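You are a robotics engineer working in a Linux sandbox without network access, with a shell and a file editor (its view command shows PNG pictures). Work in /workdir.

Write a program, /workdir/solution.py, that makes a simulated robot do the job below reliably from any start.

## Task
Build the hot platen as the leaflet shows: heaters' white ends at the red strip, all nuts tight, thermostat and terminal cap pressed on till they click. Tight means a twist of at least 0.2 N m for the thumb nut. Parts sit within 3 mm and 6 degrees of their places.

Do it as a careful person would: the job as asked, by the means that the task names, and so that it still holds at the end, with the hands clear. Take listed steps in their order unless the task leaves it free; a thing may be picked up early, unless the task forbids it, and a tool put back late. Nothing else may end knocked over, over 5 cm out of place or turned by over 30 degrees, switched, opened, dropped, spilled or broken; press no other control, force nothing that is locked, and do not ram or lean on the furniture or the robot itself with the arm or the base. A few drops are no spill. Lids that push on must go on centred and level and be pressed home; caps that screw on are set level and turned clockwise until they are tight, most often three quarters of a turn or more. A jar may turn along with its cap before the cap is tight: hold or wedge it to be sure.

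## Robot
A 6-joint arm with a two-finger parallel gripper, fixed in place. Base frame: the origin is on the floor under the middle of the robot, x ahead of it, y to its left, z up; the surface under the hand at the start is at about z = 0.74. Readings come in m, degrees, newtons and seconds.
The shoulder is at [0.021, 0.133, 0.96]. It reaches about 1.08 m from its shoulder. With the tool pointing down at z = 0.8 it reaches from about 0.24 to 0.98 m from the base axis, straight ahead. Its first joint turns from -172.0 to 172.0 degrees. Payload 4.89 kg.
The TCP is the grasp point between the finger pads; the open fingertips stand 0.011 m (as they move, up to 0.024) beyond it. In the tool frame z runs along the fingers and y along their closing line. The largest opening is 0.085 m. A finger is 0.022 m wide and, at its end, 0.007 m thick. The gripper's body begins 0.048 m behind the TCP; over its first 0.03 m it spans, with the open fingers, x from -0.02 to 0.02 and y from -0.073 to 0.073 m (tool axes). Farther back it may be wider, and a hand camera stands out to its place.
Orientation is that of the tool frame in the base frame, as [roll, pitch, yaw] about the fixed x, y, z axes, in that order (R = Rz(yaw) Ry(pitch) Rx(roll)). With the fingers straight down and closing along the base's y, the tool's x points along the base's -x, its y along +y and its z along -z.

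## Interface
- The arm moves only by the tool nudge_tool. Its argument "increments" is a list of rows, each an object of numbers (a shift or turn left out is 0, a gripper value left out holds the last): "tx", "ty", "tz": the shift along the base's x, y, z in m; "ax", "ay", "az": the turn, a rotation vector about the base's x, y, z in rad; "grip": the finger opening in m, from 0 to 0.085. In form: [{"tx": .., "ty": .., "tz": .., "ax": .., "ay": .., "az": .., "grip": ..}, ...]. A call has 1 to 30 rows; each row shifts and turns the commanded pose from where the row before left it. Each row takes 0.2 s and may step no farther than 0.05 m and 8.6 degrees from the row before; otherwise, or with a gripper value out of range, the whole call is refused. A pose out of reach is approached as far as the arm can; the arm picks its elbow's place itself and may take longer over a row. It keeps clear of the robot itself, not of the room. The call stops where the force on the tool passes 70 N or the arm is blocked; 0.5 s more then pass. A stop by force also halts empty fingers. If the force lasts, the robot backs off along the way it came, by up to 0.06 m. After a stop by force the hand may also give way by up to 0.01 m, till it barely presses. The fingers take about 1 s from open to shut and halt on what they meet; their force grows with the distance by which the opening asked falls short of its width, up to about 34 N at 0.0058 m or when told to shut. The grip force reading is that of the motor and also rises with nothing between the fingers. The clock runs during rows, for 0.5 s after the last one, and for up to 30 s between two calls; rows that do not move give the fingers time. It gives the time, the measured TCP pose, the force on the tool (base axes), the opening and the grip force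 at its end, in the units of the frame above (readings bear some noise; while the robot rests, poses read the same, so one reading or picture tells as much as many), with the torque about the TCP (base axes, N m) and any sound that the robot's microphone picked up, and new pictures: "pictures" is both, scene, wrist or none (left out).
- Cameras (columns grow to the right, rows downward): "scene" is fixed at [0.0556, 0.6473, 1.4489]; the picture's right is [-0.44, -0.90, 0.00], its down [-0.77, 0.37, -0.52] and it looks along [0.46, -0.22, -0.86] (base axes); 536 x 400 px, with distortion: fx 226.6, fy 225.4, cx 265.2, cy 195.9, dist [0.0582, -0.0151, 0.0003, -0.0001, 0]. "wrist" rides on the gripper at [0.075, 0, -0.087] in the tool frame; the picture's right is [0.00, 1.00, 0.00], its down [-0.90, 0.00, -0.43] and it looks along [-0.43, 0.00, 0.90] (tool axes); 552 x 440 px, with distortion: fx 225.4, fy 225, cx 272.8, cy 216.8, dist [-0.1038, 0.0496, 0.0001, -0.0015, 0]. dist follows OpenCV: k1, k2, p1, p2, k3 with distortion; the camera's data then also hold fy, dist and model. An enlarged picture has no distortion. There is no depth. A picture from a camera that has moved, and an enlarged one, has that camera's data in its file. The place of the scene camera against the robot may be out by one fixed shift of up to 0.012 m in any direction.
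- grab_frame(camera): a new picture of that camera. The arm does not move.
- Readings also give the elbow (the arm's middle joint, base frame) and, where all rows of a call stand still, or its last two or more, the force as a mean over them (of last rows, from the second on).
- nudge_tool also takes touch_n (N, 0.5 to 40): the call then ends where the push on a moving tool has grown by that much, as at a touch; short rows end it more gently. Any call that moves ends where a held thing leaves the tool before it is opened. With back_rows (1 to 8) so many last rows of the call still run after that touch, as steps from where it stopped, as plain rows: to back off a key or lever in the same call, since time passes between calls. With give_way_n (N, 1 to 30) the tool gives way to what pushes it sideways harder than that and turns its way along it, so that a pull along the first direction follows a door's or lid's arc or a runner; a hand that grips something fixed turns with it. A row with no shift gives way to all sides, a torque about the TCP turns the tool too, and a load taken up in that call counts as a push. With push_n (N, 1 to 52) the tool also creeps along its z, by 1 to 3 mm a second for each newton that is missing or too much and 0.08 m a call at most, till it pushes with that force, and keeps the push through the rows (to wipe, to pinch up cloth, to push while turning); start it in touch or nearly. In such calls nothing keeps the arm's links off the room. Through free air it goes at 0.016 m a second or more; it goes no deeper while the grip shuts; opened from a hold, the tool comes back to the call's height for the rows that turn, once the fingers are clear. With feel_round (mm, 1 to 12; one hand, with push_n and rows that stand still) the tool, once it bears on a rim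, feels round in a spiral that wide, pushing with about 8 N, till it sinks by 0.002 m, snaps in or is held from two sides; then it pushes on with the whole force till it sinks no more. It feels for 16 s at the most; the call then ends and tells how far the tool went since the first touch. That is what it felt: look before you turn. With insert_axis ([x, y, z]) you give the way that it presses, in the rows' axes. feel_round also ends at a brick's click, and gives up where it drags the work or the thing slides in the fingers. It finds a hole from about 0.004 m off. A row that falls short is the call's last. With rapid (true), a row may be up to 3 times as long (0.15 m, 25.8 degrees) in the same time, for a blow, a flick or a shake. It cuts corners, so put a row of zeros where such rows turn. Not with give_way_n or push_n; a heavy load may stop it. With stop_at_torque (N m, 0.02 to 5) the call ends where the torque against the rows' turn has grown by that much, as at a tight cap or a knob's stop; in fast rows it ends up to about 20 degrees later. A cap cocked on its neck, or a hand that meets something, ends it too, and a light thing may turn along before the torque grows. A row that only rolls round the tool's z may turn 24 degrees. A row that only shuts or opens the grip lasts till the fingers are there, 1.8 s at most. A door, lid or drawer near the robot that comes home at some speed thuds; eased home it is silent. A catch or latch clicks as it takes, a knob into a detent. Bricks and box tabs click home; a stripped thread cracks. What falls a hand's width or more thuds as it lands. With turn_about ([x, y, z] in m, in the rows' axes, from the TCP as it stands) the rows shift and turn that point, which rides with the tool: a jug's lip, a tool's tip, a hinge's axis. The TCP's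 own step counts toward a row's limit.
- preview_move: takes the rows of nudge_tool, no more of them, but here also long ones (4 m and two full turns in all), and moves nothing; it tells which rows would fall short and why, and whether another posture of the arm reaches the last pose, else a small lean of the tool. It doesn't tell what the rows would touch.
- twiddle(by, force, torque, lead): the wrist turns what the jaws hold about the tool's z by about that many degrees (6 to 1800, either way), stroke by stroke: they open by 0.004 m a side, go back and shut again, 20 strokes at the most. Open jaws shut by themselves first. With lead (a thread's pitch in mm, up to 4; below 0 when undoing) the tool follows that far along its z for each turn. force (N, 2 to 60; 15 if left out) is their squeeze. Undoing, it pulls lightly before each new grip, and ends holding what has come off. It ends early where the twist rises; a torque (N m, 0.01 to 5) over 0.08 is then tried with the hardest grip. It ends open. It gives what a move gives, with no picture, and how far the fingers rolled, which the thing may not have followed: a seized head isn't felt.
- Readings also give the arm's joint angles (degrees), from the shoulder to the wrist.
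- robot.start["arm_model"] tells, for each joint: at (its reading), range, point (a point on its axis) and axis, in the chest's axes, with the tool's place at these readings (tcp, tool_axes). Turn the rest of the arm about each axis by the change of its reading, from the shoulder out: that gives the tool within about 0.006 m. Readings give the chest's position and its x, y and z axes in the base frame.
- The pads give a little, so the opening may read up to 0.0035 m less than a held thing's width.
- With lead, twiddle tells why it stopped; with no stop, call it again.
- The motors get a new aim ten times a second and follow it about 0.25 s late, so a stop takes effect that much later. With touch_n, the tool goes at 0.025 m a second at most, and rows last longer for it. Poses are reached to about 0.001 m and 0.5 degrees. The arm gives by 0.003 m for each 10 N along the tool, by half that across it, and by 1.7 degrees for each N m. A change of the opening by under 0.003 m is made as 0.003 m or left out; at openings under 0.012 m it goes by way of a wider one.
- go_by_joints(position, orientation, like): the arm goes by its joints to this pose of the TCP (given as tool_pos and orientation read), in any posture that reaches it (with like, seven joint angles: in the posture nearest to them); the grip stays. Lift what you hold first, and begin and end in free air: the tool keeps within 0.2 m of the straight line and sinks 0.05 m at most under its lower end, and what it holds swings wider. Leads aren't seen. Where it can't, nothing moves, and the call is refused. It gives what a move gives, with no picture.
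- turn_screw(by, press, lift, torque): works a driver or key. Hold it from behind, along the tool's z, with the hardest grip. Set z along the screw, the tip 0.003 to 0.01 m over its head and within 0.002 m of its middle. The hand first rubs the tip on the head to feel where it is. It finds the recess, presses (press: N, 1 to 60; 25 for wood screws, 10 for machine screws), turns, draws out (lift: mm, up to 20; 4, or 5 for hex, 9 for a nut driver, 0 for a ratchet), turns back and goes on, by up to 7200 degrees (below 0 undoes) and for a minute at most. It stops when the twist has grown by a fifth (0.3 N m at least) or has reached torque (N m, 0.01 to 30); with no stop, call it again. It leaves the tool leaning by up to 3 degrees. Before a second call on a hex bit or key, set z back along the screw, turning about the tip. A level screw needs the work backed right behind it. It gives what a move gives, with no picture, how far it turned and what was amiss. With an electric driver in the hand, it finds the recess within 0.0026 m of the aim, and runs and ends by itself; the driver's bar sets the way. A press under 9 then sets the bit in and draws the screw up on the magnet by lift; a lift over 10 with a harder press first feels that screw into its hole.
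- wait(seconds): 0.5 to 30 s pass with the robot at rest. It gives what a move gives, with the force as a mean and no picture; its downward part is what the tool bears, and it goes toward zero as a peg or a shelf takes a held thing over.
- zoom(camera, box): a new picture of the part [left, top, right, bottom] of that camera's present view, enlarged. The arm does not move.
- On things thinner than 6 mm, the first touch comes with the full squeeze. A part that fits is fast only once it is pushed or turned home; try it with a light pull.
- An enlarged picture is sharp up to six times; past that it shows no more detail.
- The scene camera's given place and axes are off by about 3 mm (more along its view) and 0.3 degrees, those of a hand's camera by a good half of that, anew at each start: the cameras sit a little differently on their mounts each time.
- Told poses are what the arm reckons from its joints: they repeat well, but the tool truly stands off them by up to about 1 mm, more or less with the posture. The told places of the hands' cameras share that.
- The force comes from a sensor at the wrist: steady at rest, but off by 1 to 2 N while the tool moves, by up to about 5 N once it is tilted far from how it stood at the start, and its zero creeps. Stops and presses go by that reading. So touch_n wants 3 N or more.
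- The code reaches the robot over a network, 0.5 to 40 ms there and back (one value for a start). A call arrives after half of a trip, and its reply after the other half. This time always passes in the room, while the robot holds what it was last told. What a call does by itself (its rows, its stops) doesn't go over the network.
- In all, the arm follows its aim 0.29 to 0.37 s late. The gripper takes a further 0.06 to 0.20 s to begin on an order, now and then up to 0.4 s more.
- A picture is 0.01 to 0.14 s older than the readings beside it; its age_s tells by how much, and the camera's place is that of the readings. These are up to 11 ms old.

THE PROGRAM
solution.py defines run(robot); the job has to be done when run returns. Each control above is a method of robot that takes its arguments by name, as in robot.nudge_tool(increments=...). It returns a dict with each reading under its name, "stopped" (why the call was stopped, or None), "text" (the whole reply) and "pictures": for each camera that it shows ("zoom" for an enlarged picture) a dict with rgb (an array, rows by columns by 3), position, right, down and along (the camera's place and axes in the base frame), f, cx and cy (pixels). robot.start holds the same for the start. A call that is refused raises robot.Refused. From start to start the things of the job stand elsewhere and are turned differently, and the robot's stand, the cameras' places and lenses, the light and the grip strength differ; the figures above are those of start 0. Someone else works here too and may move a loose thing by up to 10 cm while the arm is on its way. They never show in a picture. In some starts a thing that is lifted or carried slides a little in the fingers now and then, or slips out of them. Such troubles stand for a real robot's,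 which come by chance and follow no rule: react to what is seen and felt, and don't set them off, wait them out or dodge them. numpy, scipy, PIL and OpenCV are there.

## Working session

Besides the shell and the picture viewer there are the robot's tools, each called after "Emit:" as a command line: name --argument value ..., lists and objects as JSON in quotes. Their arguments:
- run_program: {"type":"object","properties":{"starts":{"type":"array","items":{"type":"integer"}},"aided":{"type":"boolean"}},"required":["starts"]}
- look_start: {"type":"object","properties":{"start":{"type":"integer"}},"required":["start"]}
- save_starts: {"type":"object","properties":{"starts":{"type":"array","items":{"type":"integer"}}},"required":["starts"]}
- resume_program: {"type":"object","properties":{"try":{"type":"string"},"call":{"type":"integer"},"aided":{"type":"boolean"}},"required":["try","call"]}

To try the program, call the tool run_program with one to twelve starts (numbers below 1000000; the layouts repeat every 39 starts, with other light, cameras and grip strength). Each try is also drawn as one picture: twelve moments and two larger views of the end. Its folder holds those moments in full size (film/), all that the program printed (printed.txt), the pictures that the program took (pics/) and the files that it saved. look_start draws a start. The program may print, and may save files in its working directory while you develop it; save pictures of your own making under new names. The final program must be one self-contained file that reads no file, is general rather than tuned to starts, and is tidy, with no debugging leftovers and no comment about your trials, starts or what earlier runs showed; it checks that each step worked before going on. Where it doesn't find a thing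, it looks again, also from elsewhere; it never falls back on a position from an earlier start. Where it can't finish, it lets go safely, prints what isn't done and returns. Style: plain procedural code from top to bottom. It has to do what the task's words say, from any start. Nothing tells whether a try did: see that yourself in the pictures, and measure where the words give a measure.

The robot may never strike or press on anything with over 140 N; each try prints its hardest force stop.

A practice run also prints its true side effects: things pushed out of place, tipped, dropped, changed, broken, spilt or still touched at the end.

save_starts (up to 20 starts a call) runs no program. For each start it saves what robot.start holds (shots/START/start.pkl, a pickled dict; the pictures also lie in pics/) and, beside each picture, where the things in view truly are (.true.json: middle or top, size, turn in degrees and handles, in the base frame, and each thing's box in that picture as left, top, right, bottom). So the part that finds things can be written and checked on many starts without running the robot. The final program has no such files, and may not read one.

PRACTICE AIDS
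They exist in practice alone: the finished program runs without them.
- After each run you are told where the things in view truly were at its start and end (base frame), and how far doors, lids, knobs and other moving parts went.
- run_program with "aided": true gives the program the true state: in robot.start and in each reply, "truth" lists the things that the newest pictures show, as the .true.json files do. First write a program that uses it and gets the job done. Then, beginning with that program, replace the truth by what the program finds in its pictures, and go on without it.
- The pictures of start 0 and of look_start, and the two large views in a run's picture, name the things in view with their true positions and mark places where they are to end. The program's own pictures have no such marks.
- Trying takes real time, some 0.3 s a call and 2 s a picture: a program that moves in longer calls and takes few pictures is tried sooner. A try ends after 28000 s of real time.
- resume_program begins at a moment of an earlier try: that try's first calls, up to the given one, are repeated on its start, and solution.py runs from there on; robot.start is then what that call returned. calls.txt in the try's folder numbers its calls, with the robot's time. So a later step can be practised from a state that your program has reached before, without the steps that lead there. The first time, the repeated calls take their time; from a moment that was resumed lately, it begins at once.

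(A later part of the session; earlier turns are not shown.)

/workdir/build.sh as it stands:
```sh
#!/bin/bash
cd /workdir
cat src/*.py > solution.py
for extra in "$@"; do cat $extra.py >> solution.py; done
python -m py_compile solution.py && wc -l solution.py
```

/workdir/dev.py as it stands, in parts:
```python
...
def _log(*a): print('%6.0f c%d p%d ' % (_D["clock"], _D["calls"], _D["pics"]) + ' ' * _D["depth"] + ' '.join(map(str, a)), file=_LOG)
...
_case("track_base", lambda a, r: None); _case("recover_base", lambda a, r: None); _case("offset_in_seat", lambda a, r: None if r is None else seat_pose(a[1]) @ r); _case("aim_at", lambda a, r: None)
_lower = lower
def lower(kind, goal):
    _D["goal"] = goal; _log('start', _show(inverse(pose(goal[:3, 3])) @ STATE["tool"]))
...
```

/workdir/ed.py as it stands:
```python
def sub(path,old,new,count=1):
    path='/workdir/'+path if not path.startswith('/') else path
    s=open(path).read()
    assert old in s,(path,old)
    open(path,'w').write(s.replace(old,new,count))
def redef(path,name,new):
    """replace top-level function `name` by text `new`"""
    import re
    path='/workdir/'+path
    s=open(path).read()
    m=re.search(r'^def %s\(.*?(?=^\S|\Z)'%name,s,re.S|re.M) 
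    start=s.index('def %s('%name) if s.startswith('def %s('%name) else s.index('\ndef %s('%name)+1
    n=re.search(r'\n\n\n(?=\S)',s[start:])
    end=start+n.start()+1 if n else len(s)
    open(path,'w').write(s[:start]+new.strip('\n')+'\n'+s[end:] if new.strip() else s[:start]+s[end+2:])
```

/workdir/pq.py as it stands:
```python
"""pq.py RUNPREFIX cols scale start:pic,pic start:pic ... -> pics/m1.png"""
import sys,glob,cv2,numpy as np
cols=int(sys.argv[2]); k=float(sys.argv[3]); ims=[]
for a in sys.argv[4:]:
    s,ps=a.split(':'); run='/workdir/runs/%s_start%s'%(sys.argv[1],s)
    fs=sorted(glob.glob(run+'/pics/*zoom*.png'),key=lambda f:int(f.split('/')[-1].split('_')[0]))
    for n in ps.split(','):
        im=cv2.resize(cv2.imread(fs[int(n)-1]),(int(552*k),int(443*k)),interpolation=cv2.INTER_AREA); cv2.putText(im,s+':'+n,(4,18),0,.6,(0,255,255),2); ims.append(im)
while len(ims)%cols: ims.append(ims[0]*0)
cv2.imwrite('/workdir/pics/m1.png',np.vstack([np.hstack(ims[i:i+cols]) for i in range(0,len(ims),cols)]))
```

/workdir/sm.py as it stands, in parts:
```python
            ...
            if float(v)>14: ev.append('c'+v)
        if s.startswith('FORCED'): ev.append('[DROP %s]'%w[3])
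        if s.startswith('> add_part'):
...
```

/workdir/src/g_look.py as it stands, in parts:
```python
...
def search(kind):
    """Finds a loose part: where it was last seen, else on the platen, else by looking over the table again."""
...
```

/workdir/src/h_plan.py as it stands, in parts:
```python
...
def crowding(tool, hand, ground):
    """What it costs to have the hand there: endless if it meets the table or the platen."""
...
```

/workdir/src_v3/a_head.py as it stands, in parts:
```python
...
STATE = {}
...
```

```bash
cd /workdir && python - <<'EOF'
import glob,re
for f in sorted(glob.glob('runs/019*/log.txt')):
    L=open(f).read().splitlines(); out=[]
    for l in L:
        if '> add_part' in l: kind=l.split('add_part')[1].split()[0]
        m=re.search(r'plan_grasp +-> \(([\d.a-z]+),',l)
        if m and float(m[1])>16: out.append('%s:%s'%(kind,m[1]))
        if 'take' in l and '-> None' in l: out.append('FAIL')
    print(f.split('/')[1],' '.join(out))
EOF
time python bench.py "tilt<50" 019_start0 019_start5 019_start17 020_start19 020_start91
```

```text
019_start0 FAIL
019_start11 FAIL
019_start12 
019_start13 
019_start15 FAIL
019_start16 FAIL
019_start17 sensor:50.1
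019_start2 heater:inf heater:inf heater:inf FAIL cap:32.4
019_start5 
019_start6 heater:inf FAIL
019_start8 heater:26.7 heater:26.6 FAIL heater:38.6 heater:38.5 FAIL heater:35 heater:34.6 FAIL heater:24 heater:23.8 heater:30.9 heater:30.8 FAIL heater:30 heater:29.3 FAIL heater:24.3 heater:24.1 FAIL heater:21.6 heater:17 heater:27.7 heater:27.5 FAIL heater:20.9 heater:20.8 FAIL heater:29.3 heater:28.5 FAIL heater:25.9 heater:23.6 heater:37.3 heater:19.9 FAIL FAIL heater:30.8 heater:16.8 FAIL heater:31.7 heater:21.3 heater:35.9 FAIL heater:18.8
019_start9 FAIL nut:inf
start0 ba16:0.71/0.73 he22:0.93/0.97 he27:0.83/0.80 he34:0.80/0.80 he41:0.92/0.79 he48:0.88/0.76 he52:0.85/0.74 th59:0.69/0.92 se66:0.80/0.96 ba73:0.88/0.92 ba80:0.83/0.93 bl87:0.93/0.98 bl94:0.82/0.76 sp101:0.68/0.89 sp109:0.96/0.95 sp117:0.89/0.95 sp125:0.82/0.95 sp129:0.68/0.85 co137:0.86/0.88 nu142:1.00/0.94 nu152:1.00/0.95 nu162:1.00/0.95 nu172:1.00/0.95 ca182:1.00/1.00
start17 ba18:0.74/0.75 he24:0.91/0.96 he31:0.90/0.81 he38:0.86/0.95 he45:0.79/0.83 th52:0.73/0.97 ba74:1.00/1.00 ba81:1.00/1.00 bl88:1.00/1.00 bl95:1.00/1.00 sp102:1.00/1.00 sp110:1.00/1.00 sp118:1.00/1.00 sp126:1.00/1.00 co134:0.96/0.90 nu139:1.00/0.96 nu149:1.00/0.97 nu159:1.00/0.97 nu169:1.00/0.97 ca179:1.00/1.00
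start5 ba16:0.71/0.74 he22:0.87/0.97 he29:0.88/0.82 he36:0.99/0.98 he43:0.82/0.83 th50:0.73/0.93 se57:0.80/1.00 ba64:1.00/1.00 ba71:1.00/1.00 bl78:0.96/0.98 bl85:0.73/0.84 sp92:1.00/1.00 sp100:1.00/1.00 sp108:1.00/1.00 sp116:1.00/0.99 co125:1.00/1.00 nu130:1.00/0.95 nu140:1.00/0.97 nu150:1.00/0.97 nu160:1.00/0.96 ca170:1.00/1.00
start19 ba20:0.70/0.73 he26:0.91/0.92 he33:0.83/0.82 he40:0.86/0.87 he47:0.78/0.82 th54:0.80/0.95 th58:0.80/0.95 se65:0.80/0.99 se69:0.80/1.00 ba76:1.00/0.99 ba83:1.00/1.00 bl90:0.84/0.69 bl97:0.90/0.96 sp104:1.00/0.92 sp112:1.00/0.93 sp120:0.99/1.00 sp128:1.00/0.93 sp145:1.00/1.00 co153:0.94/0.96 nu158:1.00/0.97 nu162:1.00/1.00 nu169:1.00/0.96 nu174:1.00/0.96 nu181:1.00/0.97 nu186:0.98/0.91 TURN179 nu193:1.00/0.91 ca200:1.00/1.00 ca204:1.00/0.99
start91 ba18:0.70/0.72 he24:1.01/0.90 he31:1.03/1.01 he38:1.00/0.96 he46:1.00/0.93 th53:0.74/0.90 th57:0.76/0.90 th61:0.75/0.91 se68:0.70/0.92 ba108:1.00/1.00 ba115:1.00/0.95 bl122:0.96/0.93 bl129:0.89/0.95 sp136:1.00/0.95 sp141:0.97/0.95 sp150:1.00/0.98 sp158:1.00/0.97 sp163:1.00/0.97 sp184:1.00/0.97 sp200:1.00/1.00 co208:0.97/0.98 nu213:1.00/0.88 nu217:1.00/1.00 nu224:1.00/0.95 nu231:1.00/0.95 nu238:1.00/0.96 nu242:1.00/0.88 ca249:1.00/1.00 ca253:1.00/1.00
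real	1m24.164s
user	1m23.373s
sys	0m0.496s
```

```bash
cd /workdir && grep -n "p18[3-9] \|p19[0-3] " runs/020_start19/log.txt | cut -c1-200 | head -40; python pq.py 020 2 1 19:185,186
```

```text
597:   968 c636 p183 recover_base  -> True 
598:   968 c636 p183 recover_base [-0.5 -0.4 0. 0. 0. -0.2] best 0.94 of 3
599:   968 c636 p183 > inspect nut [452 350 740]
600:   970 c638 p184     drift [ 0.25 -0.21 -0.47] [-0.02 -0.01 -0.02]
601:   970 c638 p184  sightings ({}) nut -> (([553 403 752],0),([533 413 752],0)) 
602:   972 c640 p185  sightings ({}) nut -> (([553 404 752],0),([534 414 752],0)) 
603:   977 c644 p186  identify ([532.7 415.6 739.6 -0.1 0. -0. ],0.535)
604:   977 c644 p186  identify ([532.7 415.6 739.8 -0.1 -0. 0. ],0.535)
605:   977 c644 p186 inspect  -> ([532.7 415.6 740. 0. 0. -0. ],({},{})) 
606:   977 c644 p186 > add_part nut [532.7 415.6 740. 0. 0. -0. ] ({},{})
607:   977 c644 p186  plan_grasp  -> (1.29,[532.7 415.6 770.1 180. 0. 150. ],0,[436.3 435.2 838. 180. 0. 134.8]) 
608:   984 c648 p187       drift [ 0.13 -0.5  -0.17] [-0.02 -0.02 -0.05]
609:   984 c648 p187   refit  -> ([532.4 415.4 740. -0. 0. -0.1],0.407) 
610:   989 c651 p187  take  -> [ 0.2 0. 29.7 180. -0. 0. ] 
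611:   991 c653 p188   measure_held [ 0.5 0.2 34.1 -179.9 -0.2 0. ] d[ 0.3 -0.2 -4.4 0.1 0.2 -0. ] best 0.68 of 4
612:   991 c654 p189   track_base [ 0.2 0.2 -0. -0. -0. 0. ] best 0.93 of 1
613:   991 c655 p190   aim_at [ 0.4 0.6 0. -0. 0. 0. ] best 0.88 of 1
614:   996 c658 p190  line_up  -> ([ 0.5 0.2 34.1 -179.9 -0.2 0. ],[437.6 434.7 842. 179.9 -0.2 134.8]) 
615:   996 c658 p190  start [ -0.1 -0.3 14.9 180. -0.5 134.4]
616:   999 c660 p190     . nudge_tool {'touch_n': 5} [-0.1 -0.2  1.3] F [0.2, -0.5, -0.2]  0.0254   stopped in row 3: the force on the tool changed by as much as was asked; th
617:   999 c660 p190  lower  -> True 
618:  1002 c663 p191   offset_in_seat nut (72,-52,68,0) 0.003 -> [-0.1 0.1 2.5 0. -0.1 -0. ] 
619:  1002 c663 p191   offset_in_seat  best 0.81 of 2
620:  1002 c663 p191  finish  -> True 
621:  1002 c663 p191 add_part  -> True 
622:  1002 c663 p191 > inspect nut [554 403 752]
623:  1004 c665 p192  sightings ({}) nut -> (([555 402 752],0)) 
624:  1009 c669 p193  identify ([555.3 402.5 740.4 0.1 -0.1 -0. ],0.908)
625:  1009 c669 p193  identify ([555.3 402.5 740.3 0.1 -0.1 -0. ],0.913)
626:  1009 c669 p193 inspect  -> ([555.3 402.5 740. 0. 0. -0. ],({},{})) 
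627:  1009 c669 p193 > add_part nut [555.3 402.5 740. 0. 0. -0. ] ({},{})
628:  1009 c669 p193  plan_grasp  -> (1.23,[ 555.3 402.5 770.1 180.  0. -150. ],0,[ 335.2 537.4 838. -180. -0. -135.2]) 
```

View /workdir/pics/m1.png

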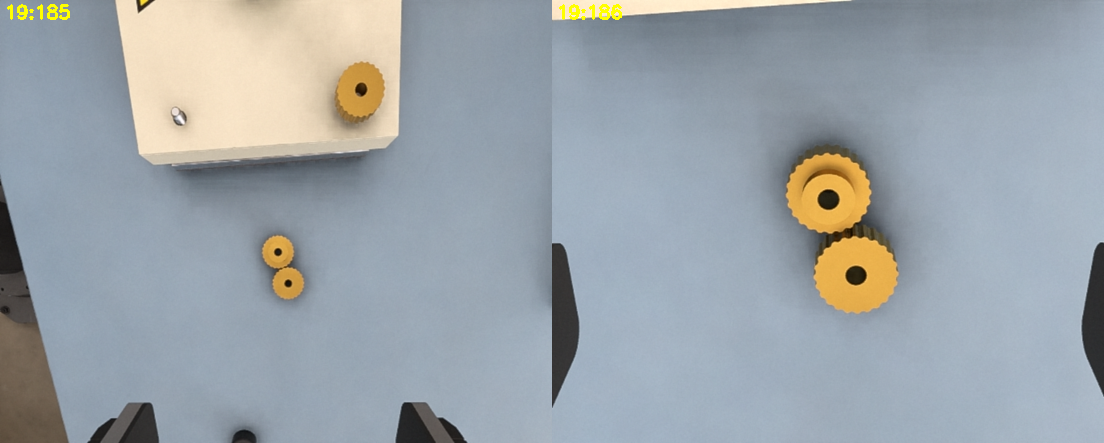

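```bash
cd /workdir && cat > modeB.py <<'EOF'
SEED, TIGHTEN = 1, False
_T = dict(heater=(.4, False), thermostat=(1, False), sensor=(1, False), bar=(.8, False), block=(.3, False), spacer=(.3, False), cover=(.3, False), nut=(.4, False), cap=(1, False))
MODES = [_T, dict(heater=(.4, True), spacer=(.5, True), cap=(1, True)), dict(thermostat=(1, True), sensor=(1, True), block=(.6, True), nut=(.4, True)), dict(bar=(.7, True), spacer=(.3, True), cover=(1, True))]
EOF
python - <<'EOF'
from ed import *
sub('dev.py','''_lower = lower
''','''_plan_way = plan_way
def plan_way(kind, place, ground, targets):
    r = _plan_way(kind, place, ground, targets); t = r[0][1]
    if t is not None and crowding(t, STATE["hands"][kind], ground) > 3: _log("crowded %.0f" % crowding(t, STATE["hands"][kind], ground))
    return r
_lower = lower
''')
sub('sm.py',"        if s.startswith('FORCED')","        if s.startswith('crowded'): ev.append('cr'+w[1])\n        if s.startswith('FORCED')")
EOF
./build.sh dev drop modeB
```

```text
1711 solution.py
```

Emit:
run_program --starts '[8,16,12,1,5,9,2,6,10,3,7,11]' --aided true

```text
start 8: the program ran to its end; ended at 913 s after 526 calls; force stops 0; side effects: none; picture: runs/021_start8/film.png
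truly, at the start (base frame, m): cartridge heater middle [0.419, 0.809, 0.746], turned -49.0 degrees; cartridge heater middle [0.435, 0.707, 0.758], turned -63.0 degrees; cartridge heater middle [0.452, 0.675, 0.758], turned -63.0 degrees; cartridge heater middle [0.468, 0.643, 0.758], turned -63.0 degrees; heat sensor middle [0.712, 0.492, 0.754], turned -167.0 degrees; copper clamp bar middle [0.381, 0.429, 0.745], turned 123.0 degrees; insulating block middle [0.271, 0.918, 0.746], turned 53.0 degrees; copper clamp bar middle [0.296, 0.588, 0.745], turned -165.0 degrees; insulating block middle [0.305, 0.796, 0.746], turned -100.0 degrees; platen cover middle [0.884, 0.331, 0.767], turned -180.0 degrees; white spacer middle [0.556, 0.281, 0.747], turned -30.0 degrees; white spacer middle [0.573, 0.206, 0.747], turned -172.0 degrees; white spacer middle [0.396, 0.575, 0.747], turned -24.0 degrees; white spacer middle [0.596, 0.378, 0.747], turned -86.0 degrees; safety thermostat middle [0.676, 0.553, 0.749], turned -53.0 degrees; terminal cap middle [0.76, 0.166, 0.749], turned 52.0 degrees
truly, at the end (base frame, m): cartridge heater middle [0.543, 0.476, 0.762], turned -45.0 degrees; cartridge heater middle [0.564, 0.455, 0.762], turned -45.0 degrees; cartridge heater middle [0.518, 0.5, 0.762], turned -45.0 degrees; cartridge heater middle [0.497, 0.522, 0.762], turned -45.0 degrees; heat sensor middle [0.712, 0.492, 0.754], turned -167.0 degrees; copper clamp bar middle [0.381, 0.429, 0.745], turned 123.0 degrees; insulating block middle [0.271, 0.918, 0.746], turned 53.0 degrees; copper clamp bar middle [0.296, 0.588, 0.745], turned -165.0 degrees; insulating block middle [0.305, 0.796, 0.746], turned -100.0 degrees; platen cover middle [0.884, 0.331, 0.767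], turned -180.0 degrees; white spacer middle [0.555, 0.28, 0.747], turned 29.0 degrees; white spacer middle [0.619, 0.173, 0.747], turned 71.0 degrees; white spacer middle [0.396, 0.575, 0.747], turned -24.0 degrees; white spacer middle [0.596, 0.378, 0.747], turned -86.0 degrees; safety thermostat middle [0.676, 0.553, 0.749], turned -53.0 degrees; terminal cap middle [0.76, 0.166, 0.749], turned 52.0 degrees
Not done: thermostat (1), sensor (1), bar (2), block (2), spacer (4), cover (1), nut (4), cap (1)

start 16: the program ran to its end; ended at 1269 s after 837 calls; force stops 0; side effects: none; picture: runs/021_start16/film.png
truly, at the start (base frame, m): cartridge heater middle [0.396, 0.64, 0.758], turned -50.0 degrees; cartridge heater middle [0.382, 0.734, 0.758], turned 119.0 degrees; cartridge heater middle [0.442, 0.585, 0.758], turned -50.0 degrees; cartridge heater middle [0.465, 0.557, 0.758], turned -50.0 degrees; heat sensor middle [0.664, 0.644, 0.754], turned -65.0 degrees; copper clamp bar middle [0.436, 0.403, 0.745], turned 127.0 degrees; insulating block middle [0.377, 0.745, 0.746], turned 63.0 degrees; copper clamp bar middle [0.262, 0.775, 0.745], turned -157.0 degrees; insulating block middle [0.221, 0.611, 0.746], turned -60.0 degrees; platen cover middle [0.865, 0.233, 0.767], turned -84.0 degrees; white spacer middle [0.802, 0.393, 0.747], turned -80.0 degrees; white spacer middle [0.524, 0.331, 0.747], turned 13.0 degrees; white spacer middle [0.652, 0.38, 0.747], turned 123.0 degrees; white spacer middle [0.608, 0.276, 0.747], turned 175.0 degrees; safety thermostat middle [0.769, 0.555, 0.749], turned -80.0 degrees; terminal cap middle [0.562, 0.235, 0.749], turned -58.0 degrees
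truly, at the end (base frame, m): platen cover middle [0.566, 0.453, 0.808], turned -45.0 degrees; white spacer middle [0.477, 0.467, 0.798], turned -80.0 degrees; terminal cap middle [0.562, 0.235, 0.749], turned -58.0 degrees; thumb nut middle [0.551, 0.54, 0.821], turned 15.0 degrees; thumb nut middle [0.653, 0.438, 0.821], turned 71.0 degrees; thumb nut middle [0.579, 0.365, 0.821], turned -110.0 degrees; heater plate middle [0.565, 0.452, 0.78], turned -45.0 degrees; sensor stand middle [0.633, 0.576, 0.75], turned -45.0 degrees; heater stand middle [0.432, 0.597, 0.749], turned -51.0 degrees; leaflet middle [0.829, 0.692, 0.873], turned -45.0 degrees
Not done: nut (1), cap (1)

start 12: the program ran to its end; ended at 812 s after 477 calls; force stops 0; side effects: none; picture: runs/021_start12/film.png
truly, at the start (base frame, m): cartridge heater middle [0.421, 0.722, 0.758], turned 132.0 degrees; cartridge heater middle [0.345, 0.769, 0.758], turned -70.0 degrees; cartridge heater middle [0.484, 0.683, 0.758], turned -47.0 degrees; cartridge heater middle [0.509, 0.656, 0.758], turned -47.0 degrees; heat sensor middle [0.738, 0.506, 0.754], turned -131.0 degrees; copper clamp bar middle [0.407, 0.407, 0.745], turned 149.0 degrees; insulating block middle [0.323, 0.759, 0.746], turned 49.0 degrees; copper clamp bar middle [0.325, 0.591, 0.745], turned 107.0 degrees; insulating block middle [0.235, 0.799, 0.746], turned 48.0 degrees; platen cover middle [0.888, 0.317, 0.767], turned 166.0 degrees; white spacer middle [0.62, 0.673, 0.747], turned 86.0 degrees; white spacer middle [0.587, 0.378, 0.747], turned 171.0 degrees; white spacer middle [0.635, 0.285, 0.747], turned 128.0 degrees; white spacer middle [0.762, 0.16, 0.747], turned 61.0 degrees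; safety thermostat middle [0.675, 0.514, 0.749], turned -3.0 degrees; terminal cap middle [0.71, 0.238, 0.749], turned -95.0 degrees
truly, at the end (base frame, m): cartridge heater middle [0.518, 0.501, 0.762], turned -45.0 degrees; cartridge heater middle [0.497, 0.521, 0.762], turned -45.0 degrees; cartridge heater middle [0.543, 0.475, 0.762], turned -45.0 degrees; cartridge heater middle [0.565, 0.454, 0.762], turned -45.0 degrees; heat sensor middle [0.517, 0.474, 0.771], turned -139.0 degrees; copper clamp bar middle [0.407, 0.407, 0.745], turned 149.0 degrees; insulating block middle [0.323, 0.759, 0.746], turned 49.0 degrees; copper clamp bar middle [0.377, 0.572, 0.749], turned 84.0 degrees; insulating block middle [0.235, 0.799, 0.746], turned 48.0 degrees; platen cover middle [0.888, 0.317, 0.767], turned 166.0 degrees; white spacer middle [0.62, 0.673, 0.747], turned 86.0 degrees; white spacer middle [0.587, 0.378, 0.747], turned 171.0 degrees; white spacer middle [0.635, 0.285, 0.747], turned 128.0 degrees; white spacer middle [0.762, 0.16, 0.747], turned 61.0 degrees; safety thermostat middle [0.545, 0.502, 0.775], turned -7.0 degrees; terminal cap middle [0.71, 0.238, 0.749], turned -95.0 degrees
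Not done: bar (2), block (2), spacer (4), cover (1), nut (4), cap (1)

start 1: the program ran to its end; ended at 413 s after 244 calls; force stops 0; side effects: none; picture: runs/021_start1/film.png
truly, at the start (base frame, m): cartridge heater middle [0.463, 0.704, 0.75], turned -179.0 degrees; cartridge heater middle [0.483, 0.616, 0.758], turned -53.0 degrees; cartridge heater middle [0.504, 0.587, 0.758], turned -53.0 degrees; cartridge heater middle [0.526, 0.558, 0.758], turned -53.0 degrees; heat sensor middle [0.457, 0.433, 0.754], turned 39.0 degrees; copper clamp bar middle [0.387, 0.52, 0.745], turned -39.0 degrees; insulating block middle [0.387, 0.683, 0.746], turned 41.0 degrees; copper clamp bar middle [0.391, 0.388, 0.745], turned 119.0 degrees; insulating block middle [0.378, 0.872, 0.746], turned 175.0 degrees; platen cover middle [0.918, 0.156, 0.767], turned 75.0 degrees; white spacer middle [0.781, 0.286, 0.747], turned 84.0 degrees; white spacer middle [0.769, 0.441, 0.747], turned -165.0 degrees; white spacer middle [0.626, 0.646, 0.747], turned -113.0 degrees; white spacer middle [0.726, 0.277, 0.747], turned 42.0 degrees; safety thermostat middle [0.767, 0.507, 0.749], turned -173.0 degrees; terminal cap middle [0.641, 0.125, 0.749], turned 9.0 degrees
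truly, at the end (base frame, m): cartridge heater middle [0.456, 0.743, 0.746], turned 146.0 degrees; cartridge heater middle [0.499, 0.684, 0.758], turned -34.0 degrees; cartridge heater middle [0.529, 0.664, 0.758], turned -34.0 degrees; cartridge heater middle [0.556, 0.614, 0.757], turned 160.0 degrees; heat sensor middle [0.457, 0.433, 0.754], turned 39.0 degrees; copper clamp bar middle [0.387, 0.52, 0.745], turned -39.0 degrees; insulating block middle [0.379, 0.69, 0.746], turned 50.0 degrees; copper clamp bar middle [0.391, 0.388, 0.745], turned 119.0 degrees; insulating block middle [0.378, 0.872, 0.746], turned 175.0 degrees; platen cover middle [0.918, 0.156, 0.767], turned 75.0 degrees; white spacer middle [0.769, 0.441, 0.747], turned -165.0 degrees; white spacer middle [0.626, 0.646, 0.747], turned -113.0 degrees; white spacer middle [0.726, 0.277, 0.747], turned 42.0 degrees; safety thermostat middle [0.767, 0.507, 0.749], turned -173.0 degrees; terminal cap middle [0.641, 0.125, 0.749], turned 9.0 degrees; thumb nut middle [0.507, 0.304, 0.747], turned -75.0 degrees
Not done: heater (4), thermostat (1), sensor (1), bar (2), block (2), spacer (4), cover (1), nut (4), cap (1)

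start 5: the program ran to its end; ended at 945 s after 624 calls; force stops 0; side effects: none; picture: runs/021_start5/film.png
truly, at the start (base frame, m): cartridge heater middle [0.449, 0.779, 0.758], turned -43.0 degrees; cartridge heater middle [0.476, 0.755, 0.758], turned -43.0 degrees; cartridge heater middle [0.502, 0.731, 0.758], turned -43.0 degrees; copper clamp bar middle [0.209, 0.735, 0.745], turned -78.0 degrees; insulating block middle [0.333, 0.858, 0.746], turned 31.0 degrees; copper clamp bar middle [0.377, 0.661, 0.745], turned -74.0 degrees; insulating block middle [0.297, 0.918, 0.746], turned 31.0 degrees; platen cover middle [0.852, 0.384, 0.767], turned -38.0 degrees; white spacer middle [0.346, 0.478, 0.747], turned -21.0 degrees; white spacer middle [0.485, 0.359, 0.747], turned -82.0 degrees; white spacer middle [0.644, 0.334, 0.747], turned 56.0 degrees; white spacer middle [0.604, 0.763, 0.747], turned -18.0 degrees; terminal cap middle [0.679, 0.396, 0.749], turned -36.0 degrees; thumb nut middle [0.458, 0.472, 0.747], turned 46.0 degrees; thumb nut middle [0.505, 0.424, 0.747], turned 176.0 degrees; thumb nut middle [0.577, 0.405, 0.747], turned -72.0 degrees
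truly, at the end (base frame, m): cartridge heater middle [0.564, 0.526, 0.762], turned 135.0 degrees; cartridge heater middle [0.568, 0.556, 0.768], turned -54.0 degrees; cartridge heater middle [0.517, 0.572, 0.762], turned -45.0 degrees; cartridge heater middle [0.496, 0.593, 0.762], turned -45.0 degrees; copper clamp bar middle [0.209, 0.735, 0.745], turned -78.0 degrees; insulating block middle [0.332, 0.858, 0.746], turned 31.0 degrees; copper clamp bar middle [0.377, 0.661, 0.745], turned -74.0 degrees; insulating block middle [0.296, 0.918, 0.746], turned 31.0 degrees; platen cover middle [0.852, 0.384, 0.767], turned -38.0 degrees; white spacer middle [0.346, 0.478, 0.747], turned -21.0 degrees; white spacer middle [0.485, 0.359, 0.747], turned -82.0 degrees; terminal cap middle [0.679, 0.396, 0.749], turned -36.0 degrees; thumb nut middle [0.458, 0.472, 0.747], turned 46.0 degrees; thumb nut middle [0.505, 0.424, 0.747], turned 176.0 degrees; thumb nut middle [0.577, 0.405, 0.747], turned -72.0 degrees; heater plate middle [0.53, 0.56, 0.78], turned -45.0 degrees
Not done: heater (1), thermostat (1), sensor (1), bar (2), block (2), spacer (4), cover (1), nut (4), cap (1)

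start 9: the program ran to its end; ended at 591 s after 375 calls; force stops 0; side effects: none; picture: runs/021_start9/film.png
truly, at the start (base frame, m): cartridge heater middle [0.266, 0.736, 0.746], turned 151.0 degrees; cartridge heater middle [0.456, 0.704, 0.758], turned -41.0 degrees; cartridge heater middle [0.483, 0.68, 0.758], turned -41.0 degrees; cartridge heater middle [0.51, 0.657, 0.758], turned -41.0 degrees; heat sensor middle [0.741, 0.525, 0.754], turned -48.0 degrees; copper clamp bar middle [0.466, 0.836, 0.745], turned 141.0 degrees; insulating block middle [0.264, 0.541, 0.746], turned 157.0 degrees; copper clamp bar middle [0.321, 0.721, 0.745], turned -137.0 degrees; insulating block middle [0.197, 0.752, 0.746], turned -152.0 degrees; platen cover middle [0.862, 0.253, 0.767], turned 45.0 degrees; white spacer middle [0.415, 0.579, 0.747], turned -34.0 degrees; white spacer middle [0.7, 0.42, 0.747], turned 103.0 degrees; white spacer middle [0.716, 0.579, 0.747], turned -119.0 degrees; white spacer middle [0.676, 0.535, 0.747], turned -161.0 degrees; safety thermostat middle [0.666, 0.586, 0.749], turned -16.0 degrees; terminal cap middle [0.647, 0.121, 0.749], turned -147.0 degrees
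truly, at the end (base frame, m): cartridge heater middle [0.564, 0.454, 0.762], turned -45.0 degrees; cartridge heater middle [0.517, 0.5, 0.762], turned -45.0 degrees; cartridge heater middle [0.539, 0.543, 0.767], turned 131.0 degrees; cartridge heater middle [0.495, 0.522, 0.762], turned -45.0 degrees; copper clamp bar middle [0.466, 0.836, 0.745], turned 141.0 degrees; insulating block middle [0.264, 0.541, 0.746], turned 157.0 degrees; copper clamp bar middle [0.321, 0.721, 0.745], turned -137.0 degrees; insulating block middle [0.197, 0.752, 0.746], turned -152.0 degrees; platen cover middle [0.862, 0.253, 0.767], turned 45.0 degrees; white spacer middle [0.415, 0.579, 0.747], turned -34.0 degrees; white spacer middle [0.7, 0.42, 0.747], turned 103.0 degrees; white spacer middle [0.676, 0.535, 0.747], turned -161.0 degrees; safety thermostat middle [0.666, 0.586, 0.749], turned -16.0 degrees; terminal cap middle [0.647, 0.121, 0.749], turned -147.0 degrees; thumb nut middle [0.584, 0.328, 0.747], turned -84.0 degrees; thumb nut middle [0.626, 0.246, 0.747], turned 50.0 degrees
Not done: heater (1), thermostat (1), sensor (1), bar (2), block (2), spacer (4), cover (1), nut (4), cap (1)

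start 2: the program ran to its end; ended at 1344 s after 892 calls; force stops 0; side effects: none; picture: runs/021_start2/film.png
truly, at the start (base frame, m): cartridge heater middle [0.345, 0.748, 0.757], turned -71.0 degrees; cartridge heater middle [0.414, 0.683, 0.758], turned -47.0 degrees; cartridge heater middle [0.439, 0.657, 0.758], turned -47.0 degrees; cartridge heater middle [0.478, 0.565, 0.746], turned 135.0 degrees; heat sensor middle [0.801, 0.473, 0.754], turned 162.0 degrees; copper clamp bar middle [0.334, 0.505, 0.745], turned 149.0 degrees; insulating block middle [0.315, 0.758, 0.746], turned 43.0 degrees; copper clamp bar middle [0.33, 0.604, 0.745], turned -52.0 degrees; insulating block middle [0.163, 0.805, 0.746], turned -162.0 degrees; platen cover middle [0.819, 0.236, 0.767], turned -41.0 degrees; white spacer middle [0.556, 0.723, 0.747], turned -8.0 degrees; white spacer middle [0.418, 0.397, 0.747], turned -76.0 degrees; white spacer middle [0.618, 0.253, 0.747], turned -97.0 degrees; white spacer middle [0.642, 0.388, 0.747], turned 47.0 degrees; safety thermostat middle [0.72, 0.486, 0.749], turned 69.0 degrees; terminal cap middle [0.676, 0.189, 0.749], turned -50.0 degrees
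truly, at the end (base frame, m): cartridge heater middle [0.496, 0.522, 0.762], turned -45.0 degrees; cartridge heater middle [0.564, 0.454, 0.762], turned -45.0 degrees; cartridge heater middle [0.518, 0.501, 0.762], turned -45.0 degrees; cartridge heater middle [0.478, 0.565, 0.746], turned 135.0 degrees; heat sensor middle [0.801, 0.473, 0.754], turned 162.0 degrees; copper clamp bar middle [0.334, 0.505, 0.745], turned 149.0 degrees; insulating block middle [0.315, 0.759, 0.746], turned 44.0 degrees; copper clamp bar middle [0.33, 0.604, 0.745], turned -52.0 degrees; insulating block middle [0.163, 0.805, 0.746], turned -162.0 degrees; platen cover middle [0.819, 0.236, 0.767], turned -41.0 degrees; white spacer middle [0.556, 0.723, 0.747], turned -8.0 degrees; white spacer middle [0.418, 0.397, 0.747], turned -76.0 degrees; white spacer middle [0.642, 0.388, 0.747], turned 47.0 degrees; safety thermostat middle [0.72, 0.486, 0.749], turned 69.0 degrees; thumb nut middle [0.615, 0.342, 0.747], turned 14.0 degrees; thumb nut middle [0.541, 0.318, 0.747], turned 131.0 degrees
Not done: heater (1), thermostat (1), sensor (1), bar (2), block (2), spacer (4), cover (1), nut (4), cap (1)

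start 6: the program ran to its end; ended at 941 s after 583 calls; force stops 0; side effects: none; picture: runs/021_start6/film.png
truly, at the start (base frame, m): cartridge heater middle [0.33, 0.845, 0.758], turned 155.0 degrees; cartridge heater middle [0.35, 0.688, 0.758], turned -46.0 degrees; cartridge heater middle [0.375, 0.662, 0.758], turned -46.0 degrees; cartridge heater middle [0.4, 0.636, 0.758], turned -46.0 degrees; heat sensor middle [0.577, 0.571, 0.754], turned 166.0 degrees; copper clamp bar middle [0.266, 0.617, 0.745], turned -45.0 degrees; insulating block middle [0.282, 0.826, 0.746], turned 28.0 degrees; copper clamp bar middle [0.221, 0.519, 0.745], turned -74.0 degrees; insulating block middle [0.105, 0.713, 0.746], turned 64.0 degrees; platen cover middle [0.797, 0.329, 0.767], turned -100.0 degrees; white spacer middle [0.576, 0.395, 0.747], turned 50.0 degrees; white spacer middle [0.54, 0.55, 0.747], turned 47.0 degrees; white spacer middle [0.65, 0.273, 0.747], turned -41.0 degrees; white spacer middle [0.415, 0.389, 0.747], turned -63.0 degrees; safety thermostat middle [0.592, 0.636, 0.749], turned -130.0 degrees; terminal cap middle [0.575, 0.158, 0.749], turned 22.0 degrees
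truly, at the end (base frame, m): cartridge heater middle [0.49, 0.455, 0.762], turned -47.0 degrees; cartridge heater middle [0.444, 0.504, 0.762], turned -47.0 degrees; cartridge heater middle [0.469, 0.477, 0.762], turned -47.0 degrees; cartridge heater middle [0.425, 0.526, 0.762], turned -47.0 degrees; heat sensor middle [0.443, 0.477, 0.771], turned -143.0 degrees; copper clamp bar middle [0.42, 0.455, 0.774], turned -47.0 degrees; insulating block middle [0.495, 0.526, 0.793], turned -47.0 degrees; insulating block middle [0.385, 0.541, 0.766], turned -10.0 degrees; platen cover middle [0.797, 0.329, 0.767], turned -100.0 degrees; white spacer middle [0.576, 0.395, 0.747], turned 50.0 degrees; white spacer middle [0.624, 0.527, 0.747], turned 47.0 degrees; white spacer middle [0.65, 0.273, 0.747], turned -41.0 degrees; white spacer middle [0.415, 0.389, 0.747], turned -63.0 degrees; safety thermostat middle [0.472, 0.504, 0.775], turned -160.0 degrees; terminal cap middle [0.575, 0.158, 0.749], turned 22.0 degrees; thumb nut middle [0.463, 0.313, 0.747], turned -81.0 degrees
Not done: block (2), spacer (4), cover (1), nut (4), cap (1)

start 10: the program ran to its end; ended at 759 s after 454 calls; force stops 0; side effects: none; picture: runs/021_start10/film.png
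truly, at the start (base frame, m): cartridge heater middle [0.461, 0.751, 0.758], turned -44.0 degrees; cartridge heater middle [0.487, 0.726, 0.758], turned -44.0 degrees; cartridge heater middle [0.513, 0.701, 0.758], turned -44.0 degrees; cartridge heater middle [0.539, 0.676, 0.758], turned -44.0 degrees; heat sensor middle [0.714, 0.622, 0.754], turned 2.0 degrees; copper clamp bar middle [0.382, 0.549, 0.745], turned 25.0 degrees; insulating block middle [0.356, 0.782, 0.746], turned 46.0 degrees; copper clamp bar middle [0.453, 0.948, 0.745], turned -22.0 degrees; insulating block middle [0.213, 0.759, 0.746], turned 56.0 degrees; platen cover middle [0.927, 0.325, 0.767], turned -177.0 degrees; white spacer middle [0.736, 0.405, 0.747], turned -35.0 degrees; white spacer middle [0.766, 0.445, 0.747], turned 129.0 degrees; white spacer middle [0.453, 0.419, 0.747], turned 135.0 degrees; white spacer middle [0.745, 0.595, 0.747], turned -106.0 degrees; safety thermostat middle [0.794, 0.515, 0.749], turned 143.0 degrees; terminal cap middle [0.708, 0.245, 0.749], turned 6.0 degrees
truly, at the end (base frame, m): 
Not done: thermostat (1), sensor (1), bar (2), block (2), spacer (4), cover (1), nut (4), cap (1)

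start 3: the program ran to its end; ended at 1133 s after 686 calls; force stops 0; side effects: none; picture: runs/021_start3/film.png
truly, at the start (base frame, m): cartridge heater middle [0.519, 0.8, 0.746], turned -158.0 degrees; cartridge heater middle [0.472, 0.649, 0.758], turned -43.0 degrees; cartridge heater middle [0.498, 0.624, 0.758], turned -43.0 degrees; cartridge heater middle [0.524, 0.599, 0.758], turned -43.0 degrees; heat sensor middle [0.754, 0.519, 0.754], turned -33.0 degrees; copper clamp bar middle [0.277, 0.557, 0.745], turned 40.0 degrees; insulating block middle [0.332, 0.421, 0.746], turned 129.0 degrees; copper clamp bar middle [0.303, 0.707, 0.745], turned -134.0 degrees; insulating block middle [0.221, 0.806, 0.746], turned -159.0 degrees; platen cover middle [0.875, 0.242, 0.767], turned 37.0 degrees; white spacer middle [0.506, 0.318, 0.747], turned 87.0 degrees; white spacer middle [0.613, 0.315, 0.747], turned 172.0 degrees; white spacer middle [0.422, 0.422, 0.747], turned -100.0 degrees; white spacer middle [0.608, 0.266, 0.747], turned 98.0 degrees; safety thermostat middle [0.71, 0.502, 0.749], turned 86.0 degrees; terminal cap middle [0.701, 0.225, 0.749], turned -60.0 degrees
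truly, at the end (base frame, m): cartridge heater middle [0.532, 0.487, 0.762], turned 136.0 degrees; cartridge heater middle [0.552, 0.465, 0.762], turned -45.0 degrees; cartridge heater middle [0.58, 0.441, 0.762], turned -45.0 degrees; cartridge heater middle [0.599, 0.419, 0.762], turned -45.0 degrees; heat sensor middle [0.552, 0.439, 0.771], turned -43.0 degrees; copper clamp bar middle [0.603, 0.489, 0.774], turned -45.0 degrees; insulating block middle [0.332, 0.421, 0.746], turned 129.0 degrees; copper clamp bar middle [0.495, 0.507, 0.765], turned 114.0 degrees; insulating block middle [0.221, 0.806, 0.746], turned -159.0 degrees; platen cover middle [0.875, 0.242, 0.767], turned 37.0 degrees; white spacer middle [0.457, 0.367, 0.747], turned 51.0 degrees; white spacer middle [0.638, 0.176, 0.747], turned -96.0 degrees; white spacer middle [0.422, 0.422, 0.747], turned -100.0 degrees; white spacer middle [0.603, 0.245, 0.747], turned -78.0 degrees; safety thermostat middle [0.58, 0.467, 0.775], turned 86.0 degrees; terminal cap middle [0.701, 0.225, 0.749], turned -60.0 degrees
Not done: bar (1), block (2), spacer (4), cover (1), nut (4), cap (1)

start 7: the program ran to its end; ended at 760 s after 428 calls; force stops 0; side effects: none; picture: runs/021_start7/film.png
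truly, at the start (base frame, m): cartridge heater middle [0.283, 0.771, 0.746], turned -54.0 degrees; cartridge heater middle [0.396, 0.728, 0.758], turned -47.0 degrees; cartridge heater middle [0.421, 0.702, 0.758], turned -47.0 degrees; cartridge heater middle [0.486, 0.712, 0.757], turned -49.0 degrees; heat sensor middle [0.664, 0.496, 0.754], turned 61.0 degrees; copper clamp bar middle [0.308, 0.542, 0.745], turned -48.0 degrees; insulating block middle [0.146, 0.742, 0.746], turned -166.0 degrees; copper clamp bar middle [0.276, 0.652, 0.745], turned -45.0 degrees; insulating block middle [0.414, 0.9, 0.746], turned 96.0 degrees; platen cover middle [0.776, 0.275, 0.767], turned 59.0 degrees; white spacer middle [0.551, 0.404, 0.747], turned 37.0 degrees; white spacer middle [0.514, 0.667, 0.747], turned -15.0 degrees; white spacer middle [0.453, 0.414, 0.747], turned -19.0 degrees; white spacer middle [0.632, 0.536, 0.747], turned 62.0 degrees; safety thermostat middle [0.611, 0.611, 0.749], turned -71.0 degrees; terminal cap middle [0.544, 0.218, 0.749], turned -69.0 degrees
truly, at the end (base frame, m): cartridge heater middle [0.528, 0.489, 0.762], turned -45.0 degrees; cartridge heater middle [0.483, 0.536, 0.762], turned -45.0 degrees; cartridge heater middle [0.507, 0.51, 0.762], turned -45.0 degrees; cartridge heater middle [0.461, 0.557, 0.762], turned -45.0 degrees; heat sensor middle [0.664, 0.496, 0.754], turned 61.0 degrees; copper clamp bar middle [0.308, 0.542, 0.745], turned -48.0 degrees; insulating block middle [0.146, 0.742, 0.746], turned -166.0 degrees; copper clamp bar middle [0.276, 0.652, 0.745], turned -45.0 degrees; insulating block middle [0.414, 0.9, 0.746], turned 96.0 degrees; platen cover middle [0.776, 0.275, 0.767], turned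 59.0 degrees; white spacer middle [0.475, 0.351, 0.747], turned 40.0 degrees; white spacer middle [0.514, 0.667, 0.747], turned -15.0 degrees; white spacer middle [0.419, 0.414, 0.747], turned -130.0 degrees; white spacer middle [0.632, 0.536, 0.747], turned 62.0 degrees; safety thermostat middle [0.611, 0.611, 0.749], turned -71.0 degrees; terminal cap middle [0.544, 0.218, 0.749], turned -69.0 degrees
Not done: thermostat (1), sensor (1), bar (2), block (2), spacer (4), cover (1), nut (4), cap (1)

start 11: the program ran to its end; ended at 763 s after 484 calls; force stops 0; side effects: none; picture: runs/021_start11/film.png
truly, at the start (base frame, m): cartridge heater middle [0.337, 0.757, 0.758], turned -4.0 degrees; cartridge heater middle [0.405, 0.663, 0.758], turned -64.0 degrees; cartridge heater middle [0.421, 0.631, 0.758], turned -64.0 degrees; cartridge heater middle [0.437, 0.599, 0.758], turned -64.0 degrees; heat sensor middle [0.432, 0.445, 0.754], turned -48.0 degrees; copper clamp bar middle [0.348, 0.462, 0.745], turned 132.0 degrees; insulating block middle [0.309, 0.752, 0.746], turned -155.0 degrees; copper clamp bar middle [0.183, 0.679, 0.745], turned 142.0 degrees; insulating block middle [0.245, 0.876, 0.746], turned 79.0 degrees; platen cover middle [0.788, 0.201, 0.767], turned 46.0 degrees; white spacer middle [0.562, 0.312, 0.747], turned -174.0 degrees; white spacer middle [0.68, 0.413, 0.747], turned -58.0 degrees; safety thermostat middle [0.671, 0.567, 0.749], turned -29.0 degrees; terminal cap middle [0.587, 0.267, 0.749], turned -66.0 degrees; thumb nut middle [0.443, 0.359, 0.747], turned -66.0 degrees; thumb nut middle [0.521, 0.347, 0.747], turned -36.0 degrees
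truly, at the end (base frame, m): cartridge heater middle [0.542, 0.475, 0.762], turned -45.0 degrees; cartridge heater middle [0.518, 0.5, 0.762], turned -45.0 degrees; cartridge heater middle [0.564, 0.454, 0.762], turned -45.0 degrees; cartridge heater middle [0.497, 0.523, 0.762], turned -45.0 degrees; heat sensor middle [0.516, 0.474, 0.771], turned -48.0 degrees; copper clamp bar middle [0.465, 0.542, 0.767], turned 142.0 degrees; insulating block middle [0.309, 0.752, 0.746], turned -155.0 degrees; copper clamp bar middle [0.567, 0.524, 0.774], turned 135.0 degrees; insulating block middle [0.245, 0.876, 0.746], turned 79.0 degrees; platen cover middle [0.788, 0.201, 0.767], turned 46.0 degrees; white spacer middle [0.543, 0.668, 0.747], turned -152.0 degrees; safety thermostat middle [0.544, 0.502, 0.775], turned -29.0 degrees; terminal cap middle [0.587, 0.267, 0.749], turned -66.0 degrees; thumb nut middle [0.443, 0.359, 0.747], turned -66.0 degrees; heater stand middle [0.401, 0.661, 0.749], turned -67.0 degrees; heater plate middle [0.53, 0.488, 0.78], turned -45.0 degrees
Not done: bar (1), block (2), spacer (4), cover (1), nut (4), cap (1)
```

```bash
cd /workdir && python sm.py 021 200 | awk 'BEGIN{n=0} /^==/{n=0} {n++; if(n<=11) print}'
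```

```text
== 021_start1 413 c244 p84 END [] | Not done: heater (4), thermostat (1), sensor (1), bar (2), block (2), spacer (4), cover (1), nut (4), cap (1)
    72s p22 heater NO: [DROP platen]
   104s p27 heater NO: touch7@c70 TAKEFAIL@p29
   127s p32 heater NO: touch7@c84 TAKEFAIL@p34
   149s p37 heater NO: touch7@c99 TAKEFAIL@p39
   177s p42 heater NO: shove
   203s p45 heater NO: touch7@c126 TAKEFAIL@p47
   225s p50 heater NO: touch7@c140 TAKEFAIL@p52
   247s p55 heater NO: touch7@c155 TAKEFAIL@p57
   275s p60 heater NO: shove
   300s p63 heater NO: touch7@c182 TAKEFAIL@p65
== 021_start2 1344 c892 p430 END 3 | Not done: heater (1), thermostat (1), sensor (1), bar (2), block (2), spacer (4), cover (1), nut (4), cap (1)
    76s p22 heater ok: slid[0,0,-1,0,4,0] s0.83@p24
   155s p37 heater ok: n35
   207s p48 heater NO: n43 n44 n45 cinf cinf shove
   278s p73 heater NO: n52 n53 n55 SURVEY@p55 cinf cinf shove
   372s p104 heater NO: n77 n78 n79 n81 n83 n84 n86 SURVEY@p86 cinf cinf shove
   461s p134 heater NO: n108 n109 n111 n113 n114 n116 SURVEY@p116 cinf cinf shove
   544s p162 heater NO: n138 n139 n141 n142 n144 SURVEY@p144 cinf cinf shove
   644s p193 heater NO: n166 n167 n168 n170 n172 n173 n175 SURVEY@p175 cinf cinf shove
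   733s p222 heater NO: n197 n198 n199 n201 n202 n204 SURVEY@p204 cinf cinf shove
   822s p251 heater NO: n226 n227 n228 n230 n231 n233 SURVEY@p233 cinf cinf shove
== 021_start3 1133 c686 p247 END 7 | Not done: bar (1), block (2), spacer (4), cover (1), nut (4), cap (1)
    77s p22 heater NO: LEFT THE@c54
   242s p52 heater ok: n49
   280s p59 thermostat NO: <tilt178 z18> c46.6 slid[1,-1,3,0,4,0] s0.71@p62 set_down
   322s p65 thermostat NO: <tilt89 z14> refit 0.109@p67 TAKEFAIL@p67
   345s p70 thermostat NO: <tilt92 z15> refit 0.126@p72 TAKEFAIL@p72
   368s p75 thermostat NO: <tilt89 z7> touch7@c223 TAKEFAIL@p78
   394s p81 thermostat NO: <tilt86 z7> c30 shove
   423s p85 thermostat NO: <tilt95 z14> set_down
   466s p92 thermostat NO: <tilt84 z7> refit 0.419@p94 set_down
   513s p98 thermostat NO: <tilt96 z9> touch12@c297 TAKEFAIL@p100
== 021_start5 944 c624 p187 END 3 | Not done: heater (1), thermostat (1), sensor (1), bar (2), block (2), spacer (4), cover (1), nut (4), cap (1)
   106s p29 heater NO: [DROP platen]
   141s p34 heater NO: n32 LOWERFAIL@p37 LOWERFAIL@p39 LOWERFAIL@p41 set_down
   233s p44 heater NO: LOWERFAIL@p47 slid[0,0,-2,0,-10,0] s0.77@p48 LOWERFAIL@p51 LOWERFAIL@p53 set_down
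   324s p56 heater NO: err[0,4,2]@p56 LOWERFAIL@p59 slid[-2,0,1,0,-5,0] s0.81@p60 LOWERFAIL@p61 LOWERFAIL@p63 set_down
   409s p66 heater NO: err[-1,3,1]@p66 shove
   438s p69 heater NO: LOWERFAIL@p72 LOWERFAIL@p74 LOWERFAIL@p76 set_down
   520s p79 heater NO: LOWERFAIL@p82 LOWERFAIL@p84 LOWERFAIL@p86 set_down
   613s p89 heater ok: LOWERFAIL@p92 slid[0,1,-8,0,-2,0] s0.78@p93 err[0,1,-12]@p93 err[-1,0,-12]@p95
  end: heater n108 n109 n110 n112 n113 n114 n116 SURVEY@p116 n133 n136 n138 n140 n142 n144 n145 n147 n149 SURVEY@p149 n180 n181 n182 n183 n184 n185 n187
== 021_start6 941 c583 p199 END 8 | Not done: block (2), spacer (4), cover (1), nut (4), cap (1)
   115s p29 heater NO: cinf set_down
   205s p44 heater ok: n42
   285s p58 thermostat NO: <tilt179 z18> c48.3 set_down
   328s p65 thermostat NO: THUD@c203 [DROP platen]
   359s p69 thermostat ok: slid[0,0,0,0,0,0] s0.38@p71
   403s p76 sensor NO: [DROP platen]
   435s p81 sensor ok: <tilt91 z31> c17.5 c36.1
   540s p96 bar ok: slid[0,0,-4,0,-4,0] s0.95@p98
   586s p103 block NO: [DROP platen]
   629s p110 block NO: n108 LEFT THE@c388
== 021_start7 760 c428 p130 END 4 | Not done: thermostat (1), sensor (1), bar (2), block (2), spacer (4), cover (1), nut (4), cap (1)
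    74s p22 heater ok: <tilt10 z17>
   227s p50 thermostat NO: <tilt179 z18> c49.5 slid[0,0,2,0,4,0] s0.65@p53 set_down
   271s p56 thermostat NO: <tilt85 z7> set_down
   314s p62 thermostat NO: <tilt88 z7> refit 0.331@p64 slid[0,0,0,0,0,0] s0.38@p65 set_down
   353s p68 thermostat NO: <tilt89 z8> set_down
   391s p74 thermostat NO: <tilt179 z18> c46.6 slid[1,0,2,0,4,0] s0.65@p77 set_down
   436s p81 thermostat NO: <tilt179 z18> c46.9 TAKEFAIL@p82
   451s p85 thermostat NO: <tilt179 z18> c46.9 slid[1,0,3,0,4,0] s0.68@p88 set_down
   496s p91 thermostat NO: <tilt80 z13> refit 0.107@p93 TAKEFAIL@p93
   519s p96 thermostat NO: <tilt89 z7> refit 0.41@p98 set_down
== 021_start8 913 c526 p156 END 4 | Not done: thermostat (1), sensor (1), bar (2), block (2), spacer (4), cover (1), nut (4), cap (1)
   107s p29 heater NO: [DROP table]
   137s p33 heater NO: c29.3 c27.9 cr21 touch7@c93 TAKEFAIL@p36
   162s p39 heater NO: c26.1 c26 cr19 shove
   190s p43 heater NO: c26 set_down
   263s p56 heater NO: LEFT THE@c169
   364s p74 thermostat NO: <tilt179 z18> c46.5 slid[1,0,2,0,4,0] s0.71@p77 set_down
   407s p81 thermostat NO: <tilt179 z18> c46.7 slid[1,0,2,0,3,0] s0.69@p84 set_down
   450s p87 thermostat NO: <tilt85 z7> set_down
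   493s p93 thermostat NO: <tilt178 z18> c46.6 slid[1,0,3,0,4,0] s0.68@p96 set_down
   534s p99 thermostat NO: <tilt91 z8> set_down
== 021_start9 591 c375 p151 END 3 | Not done: heater (1), thermostat (1), sensor (1), bar (2), block (2), spacer (4), cover (1), nut (4), cap (1)
   140s p35 heater NO: LEFT THE@c89
   167s p39 heater NO: THUD@c106 [DROP platen]
   198s p43 heater NO: cinf c21 cr14 set_down
   315s p63 heater NO: [DROP platen]
  end: heater n66 n67 n68 n69 n71 n73 SURVEY@p73 n96 n97 n99 SURVEY@p99 n140 n141 n142 n143 n144 n145 n146 n148 n149 n151
== 021_start10 759 c454 p138 END 4 | Not done: thermostat (1), sensor (1), bar (2), block (2), spacer (4), cover (1), nut (4), cap (1)
   238s p55 thermostat NO: [DROP platen]
   274s p61 thermostat NO: <tilt92 z8> c35.5 set_down
   311s p67 thermostat NO: <tilt94 z9> c35.6 set_down
   348s p73 thermostat NO: <tilt95 z9> c35.8 set_down
   385s p79 thermostat NO: <tilt93 z8> c35.7 THUD@c248 LEFT THE@c248 set_down
   423s p86 thermostat NO: <tilt95 z9> c35.8 set_down
   460s p92 thermostat NO: <tilt92 z8> c35.6 set_down
   498s p98 thermostat NO: <tilt97 z10> c35.9 set_down
   536s p104 thermostat NO: <tilt97 z10> c36 set_down
   573s p110 thermostat NO: <tilt94 z9> c35.7 set_down
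== 021_start11 763 c484 p178 END 7 | Not done: bar (1), block (2), spacer (4), cover (1), nut (4), cap (1)
   222s p50 thermostat NO: <tilt178 z18> c46.6 set_down
   263s p56 thermostat NO: <tilt95 z9> refit 0.482@p58 set_down
   304s p62 thermostat NO: <tilt178 z18> c46.6 set_down
   342s p68 thermostat NO: <tilt82 z7> refit 0.494@p70 slid[1,0,5,0,0,0] s0.61@p71 set_down
   466s p89 bar NO: [DROP platen]
   504s p96 bar ok: n94
  end: bar n102 n103 n106 n108 n109 n111 SURVEY@p111 n130 n133 n134 n136 n137 n138 SURVEY@p138 n171 n174 n175 n176 n178
== 021_start12 812 c477 p122 END 6 | Not done: bar (2), block (2), spacer (4), cover (1), nut (4), cap (1)
   192s p43 heater NO: [DROP table]
   255s p54 thermostat NO: refit 0.00337@p55 TAKEFAIL@p55
   275s p59 thermostat NO: THUD@c184 [DROP table]
   345s p70 sensor NO: THUD@c234 [DROP table]
   408s p81 bar NO: [DROP table]
   438s p85 bar NO: <tilt89 z8> lay_flat
   467s p88 bar NO: <tilt89 z8> lay_flat
   496s p91 bar NO: <tilt89 z9> lay_flat
   525s p94 bar NO: <tilt89 z9> lay_flat
   555s p97 bar NO: <tilt89 z8> lay_flat
== 021_start16 1269 c837 p256 END 18 | Not done: nut (1), cap (1)
   110s p29 heater NO: THUD@c77 [DROP table]
   174s p40 heater NO: THUD@c118 [DROP table]
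   207s p44 heater NO: c26.9 set_down
   291s p57 heater NO: [DROP table]
   355s p68 thermostat NO: THUD@c226 [DROP table]
   430s p79 sensor NO: THUD@c277 [DROP table]
   496s p90 bar NO: THUD@c318 [DROP table]
   608s p108 block NO: [DROP table]
   642s p112 block ok: c19.8 c19.3 cr4 feel
   735s p127 spacer NO: THUD@c459 [DROP table]
```

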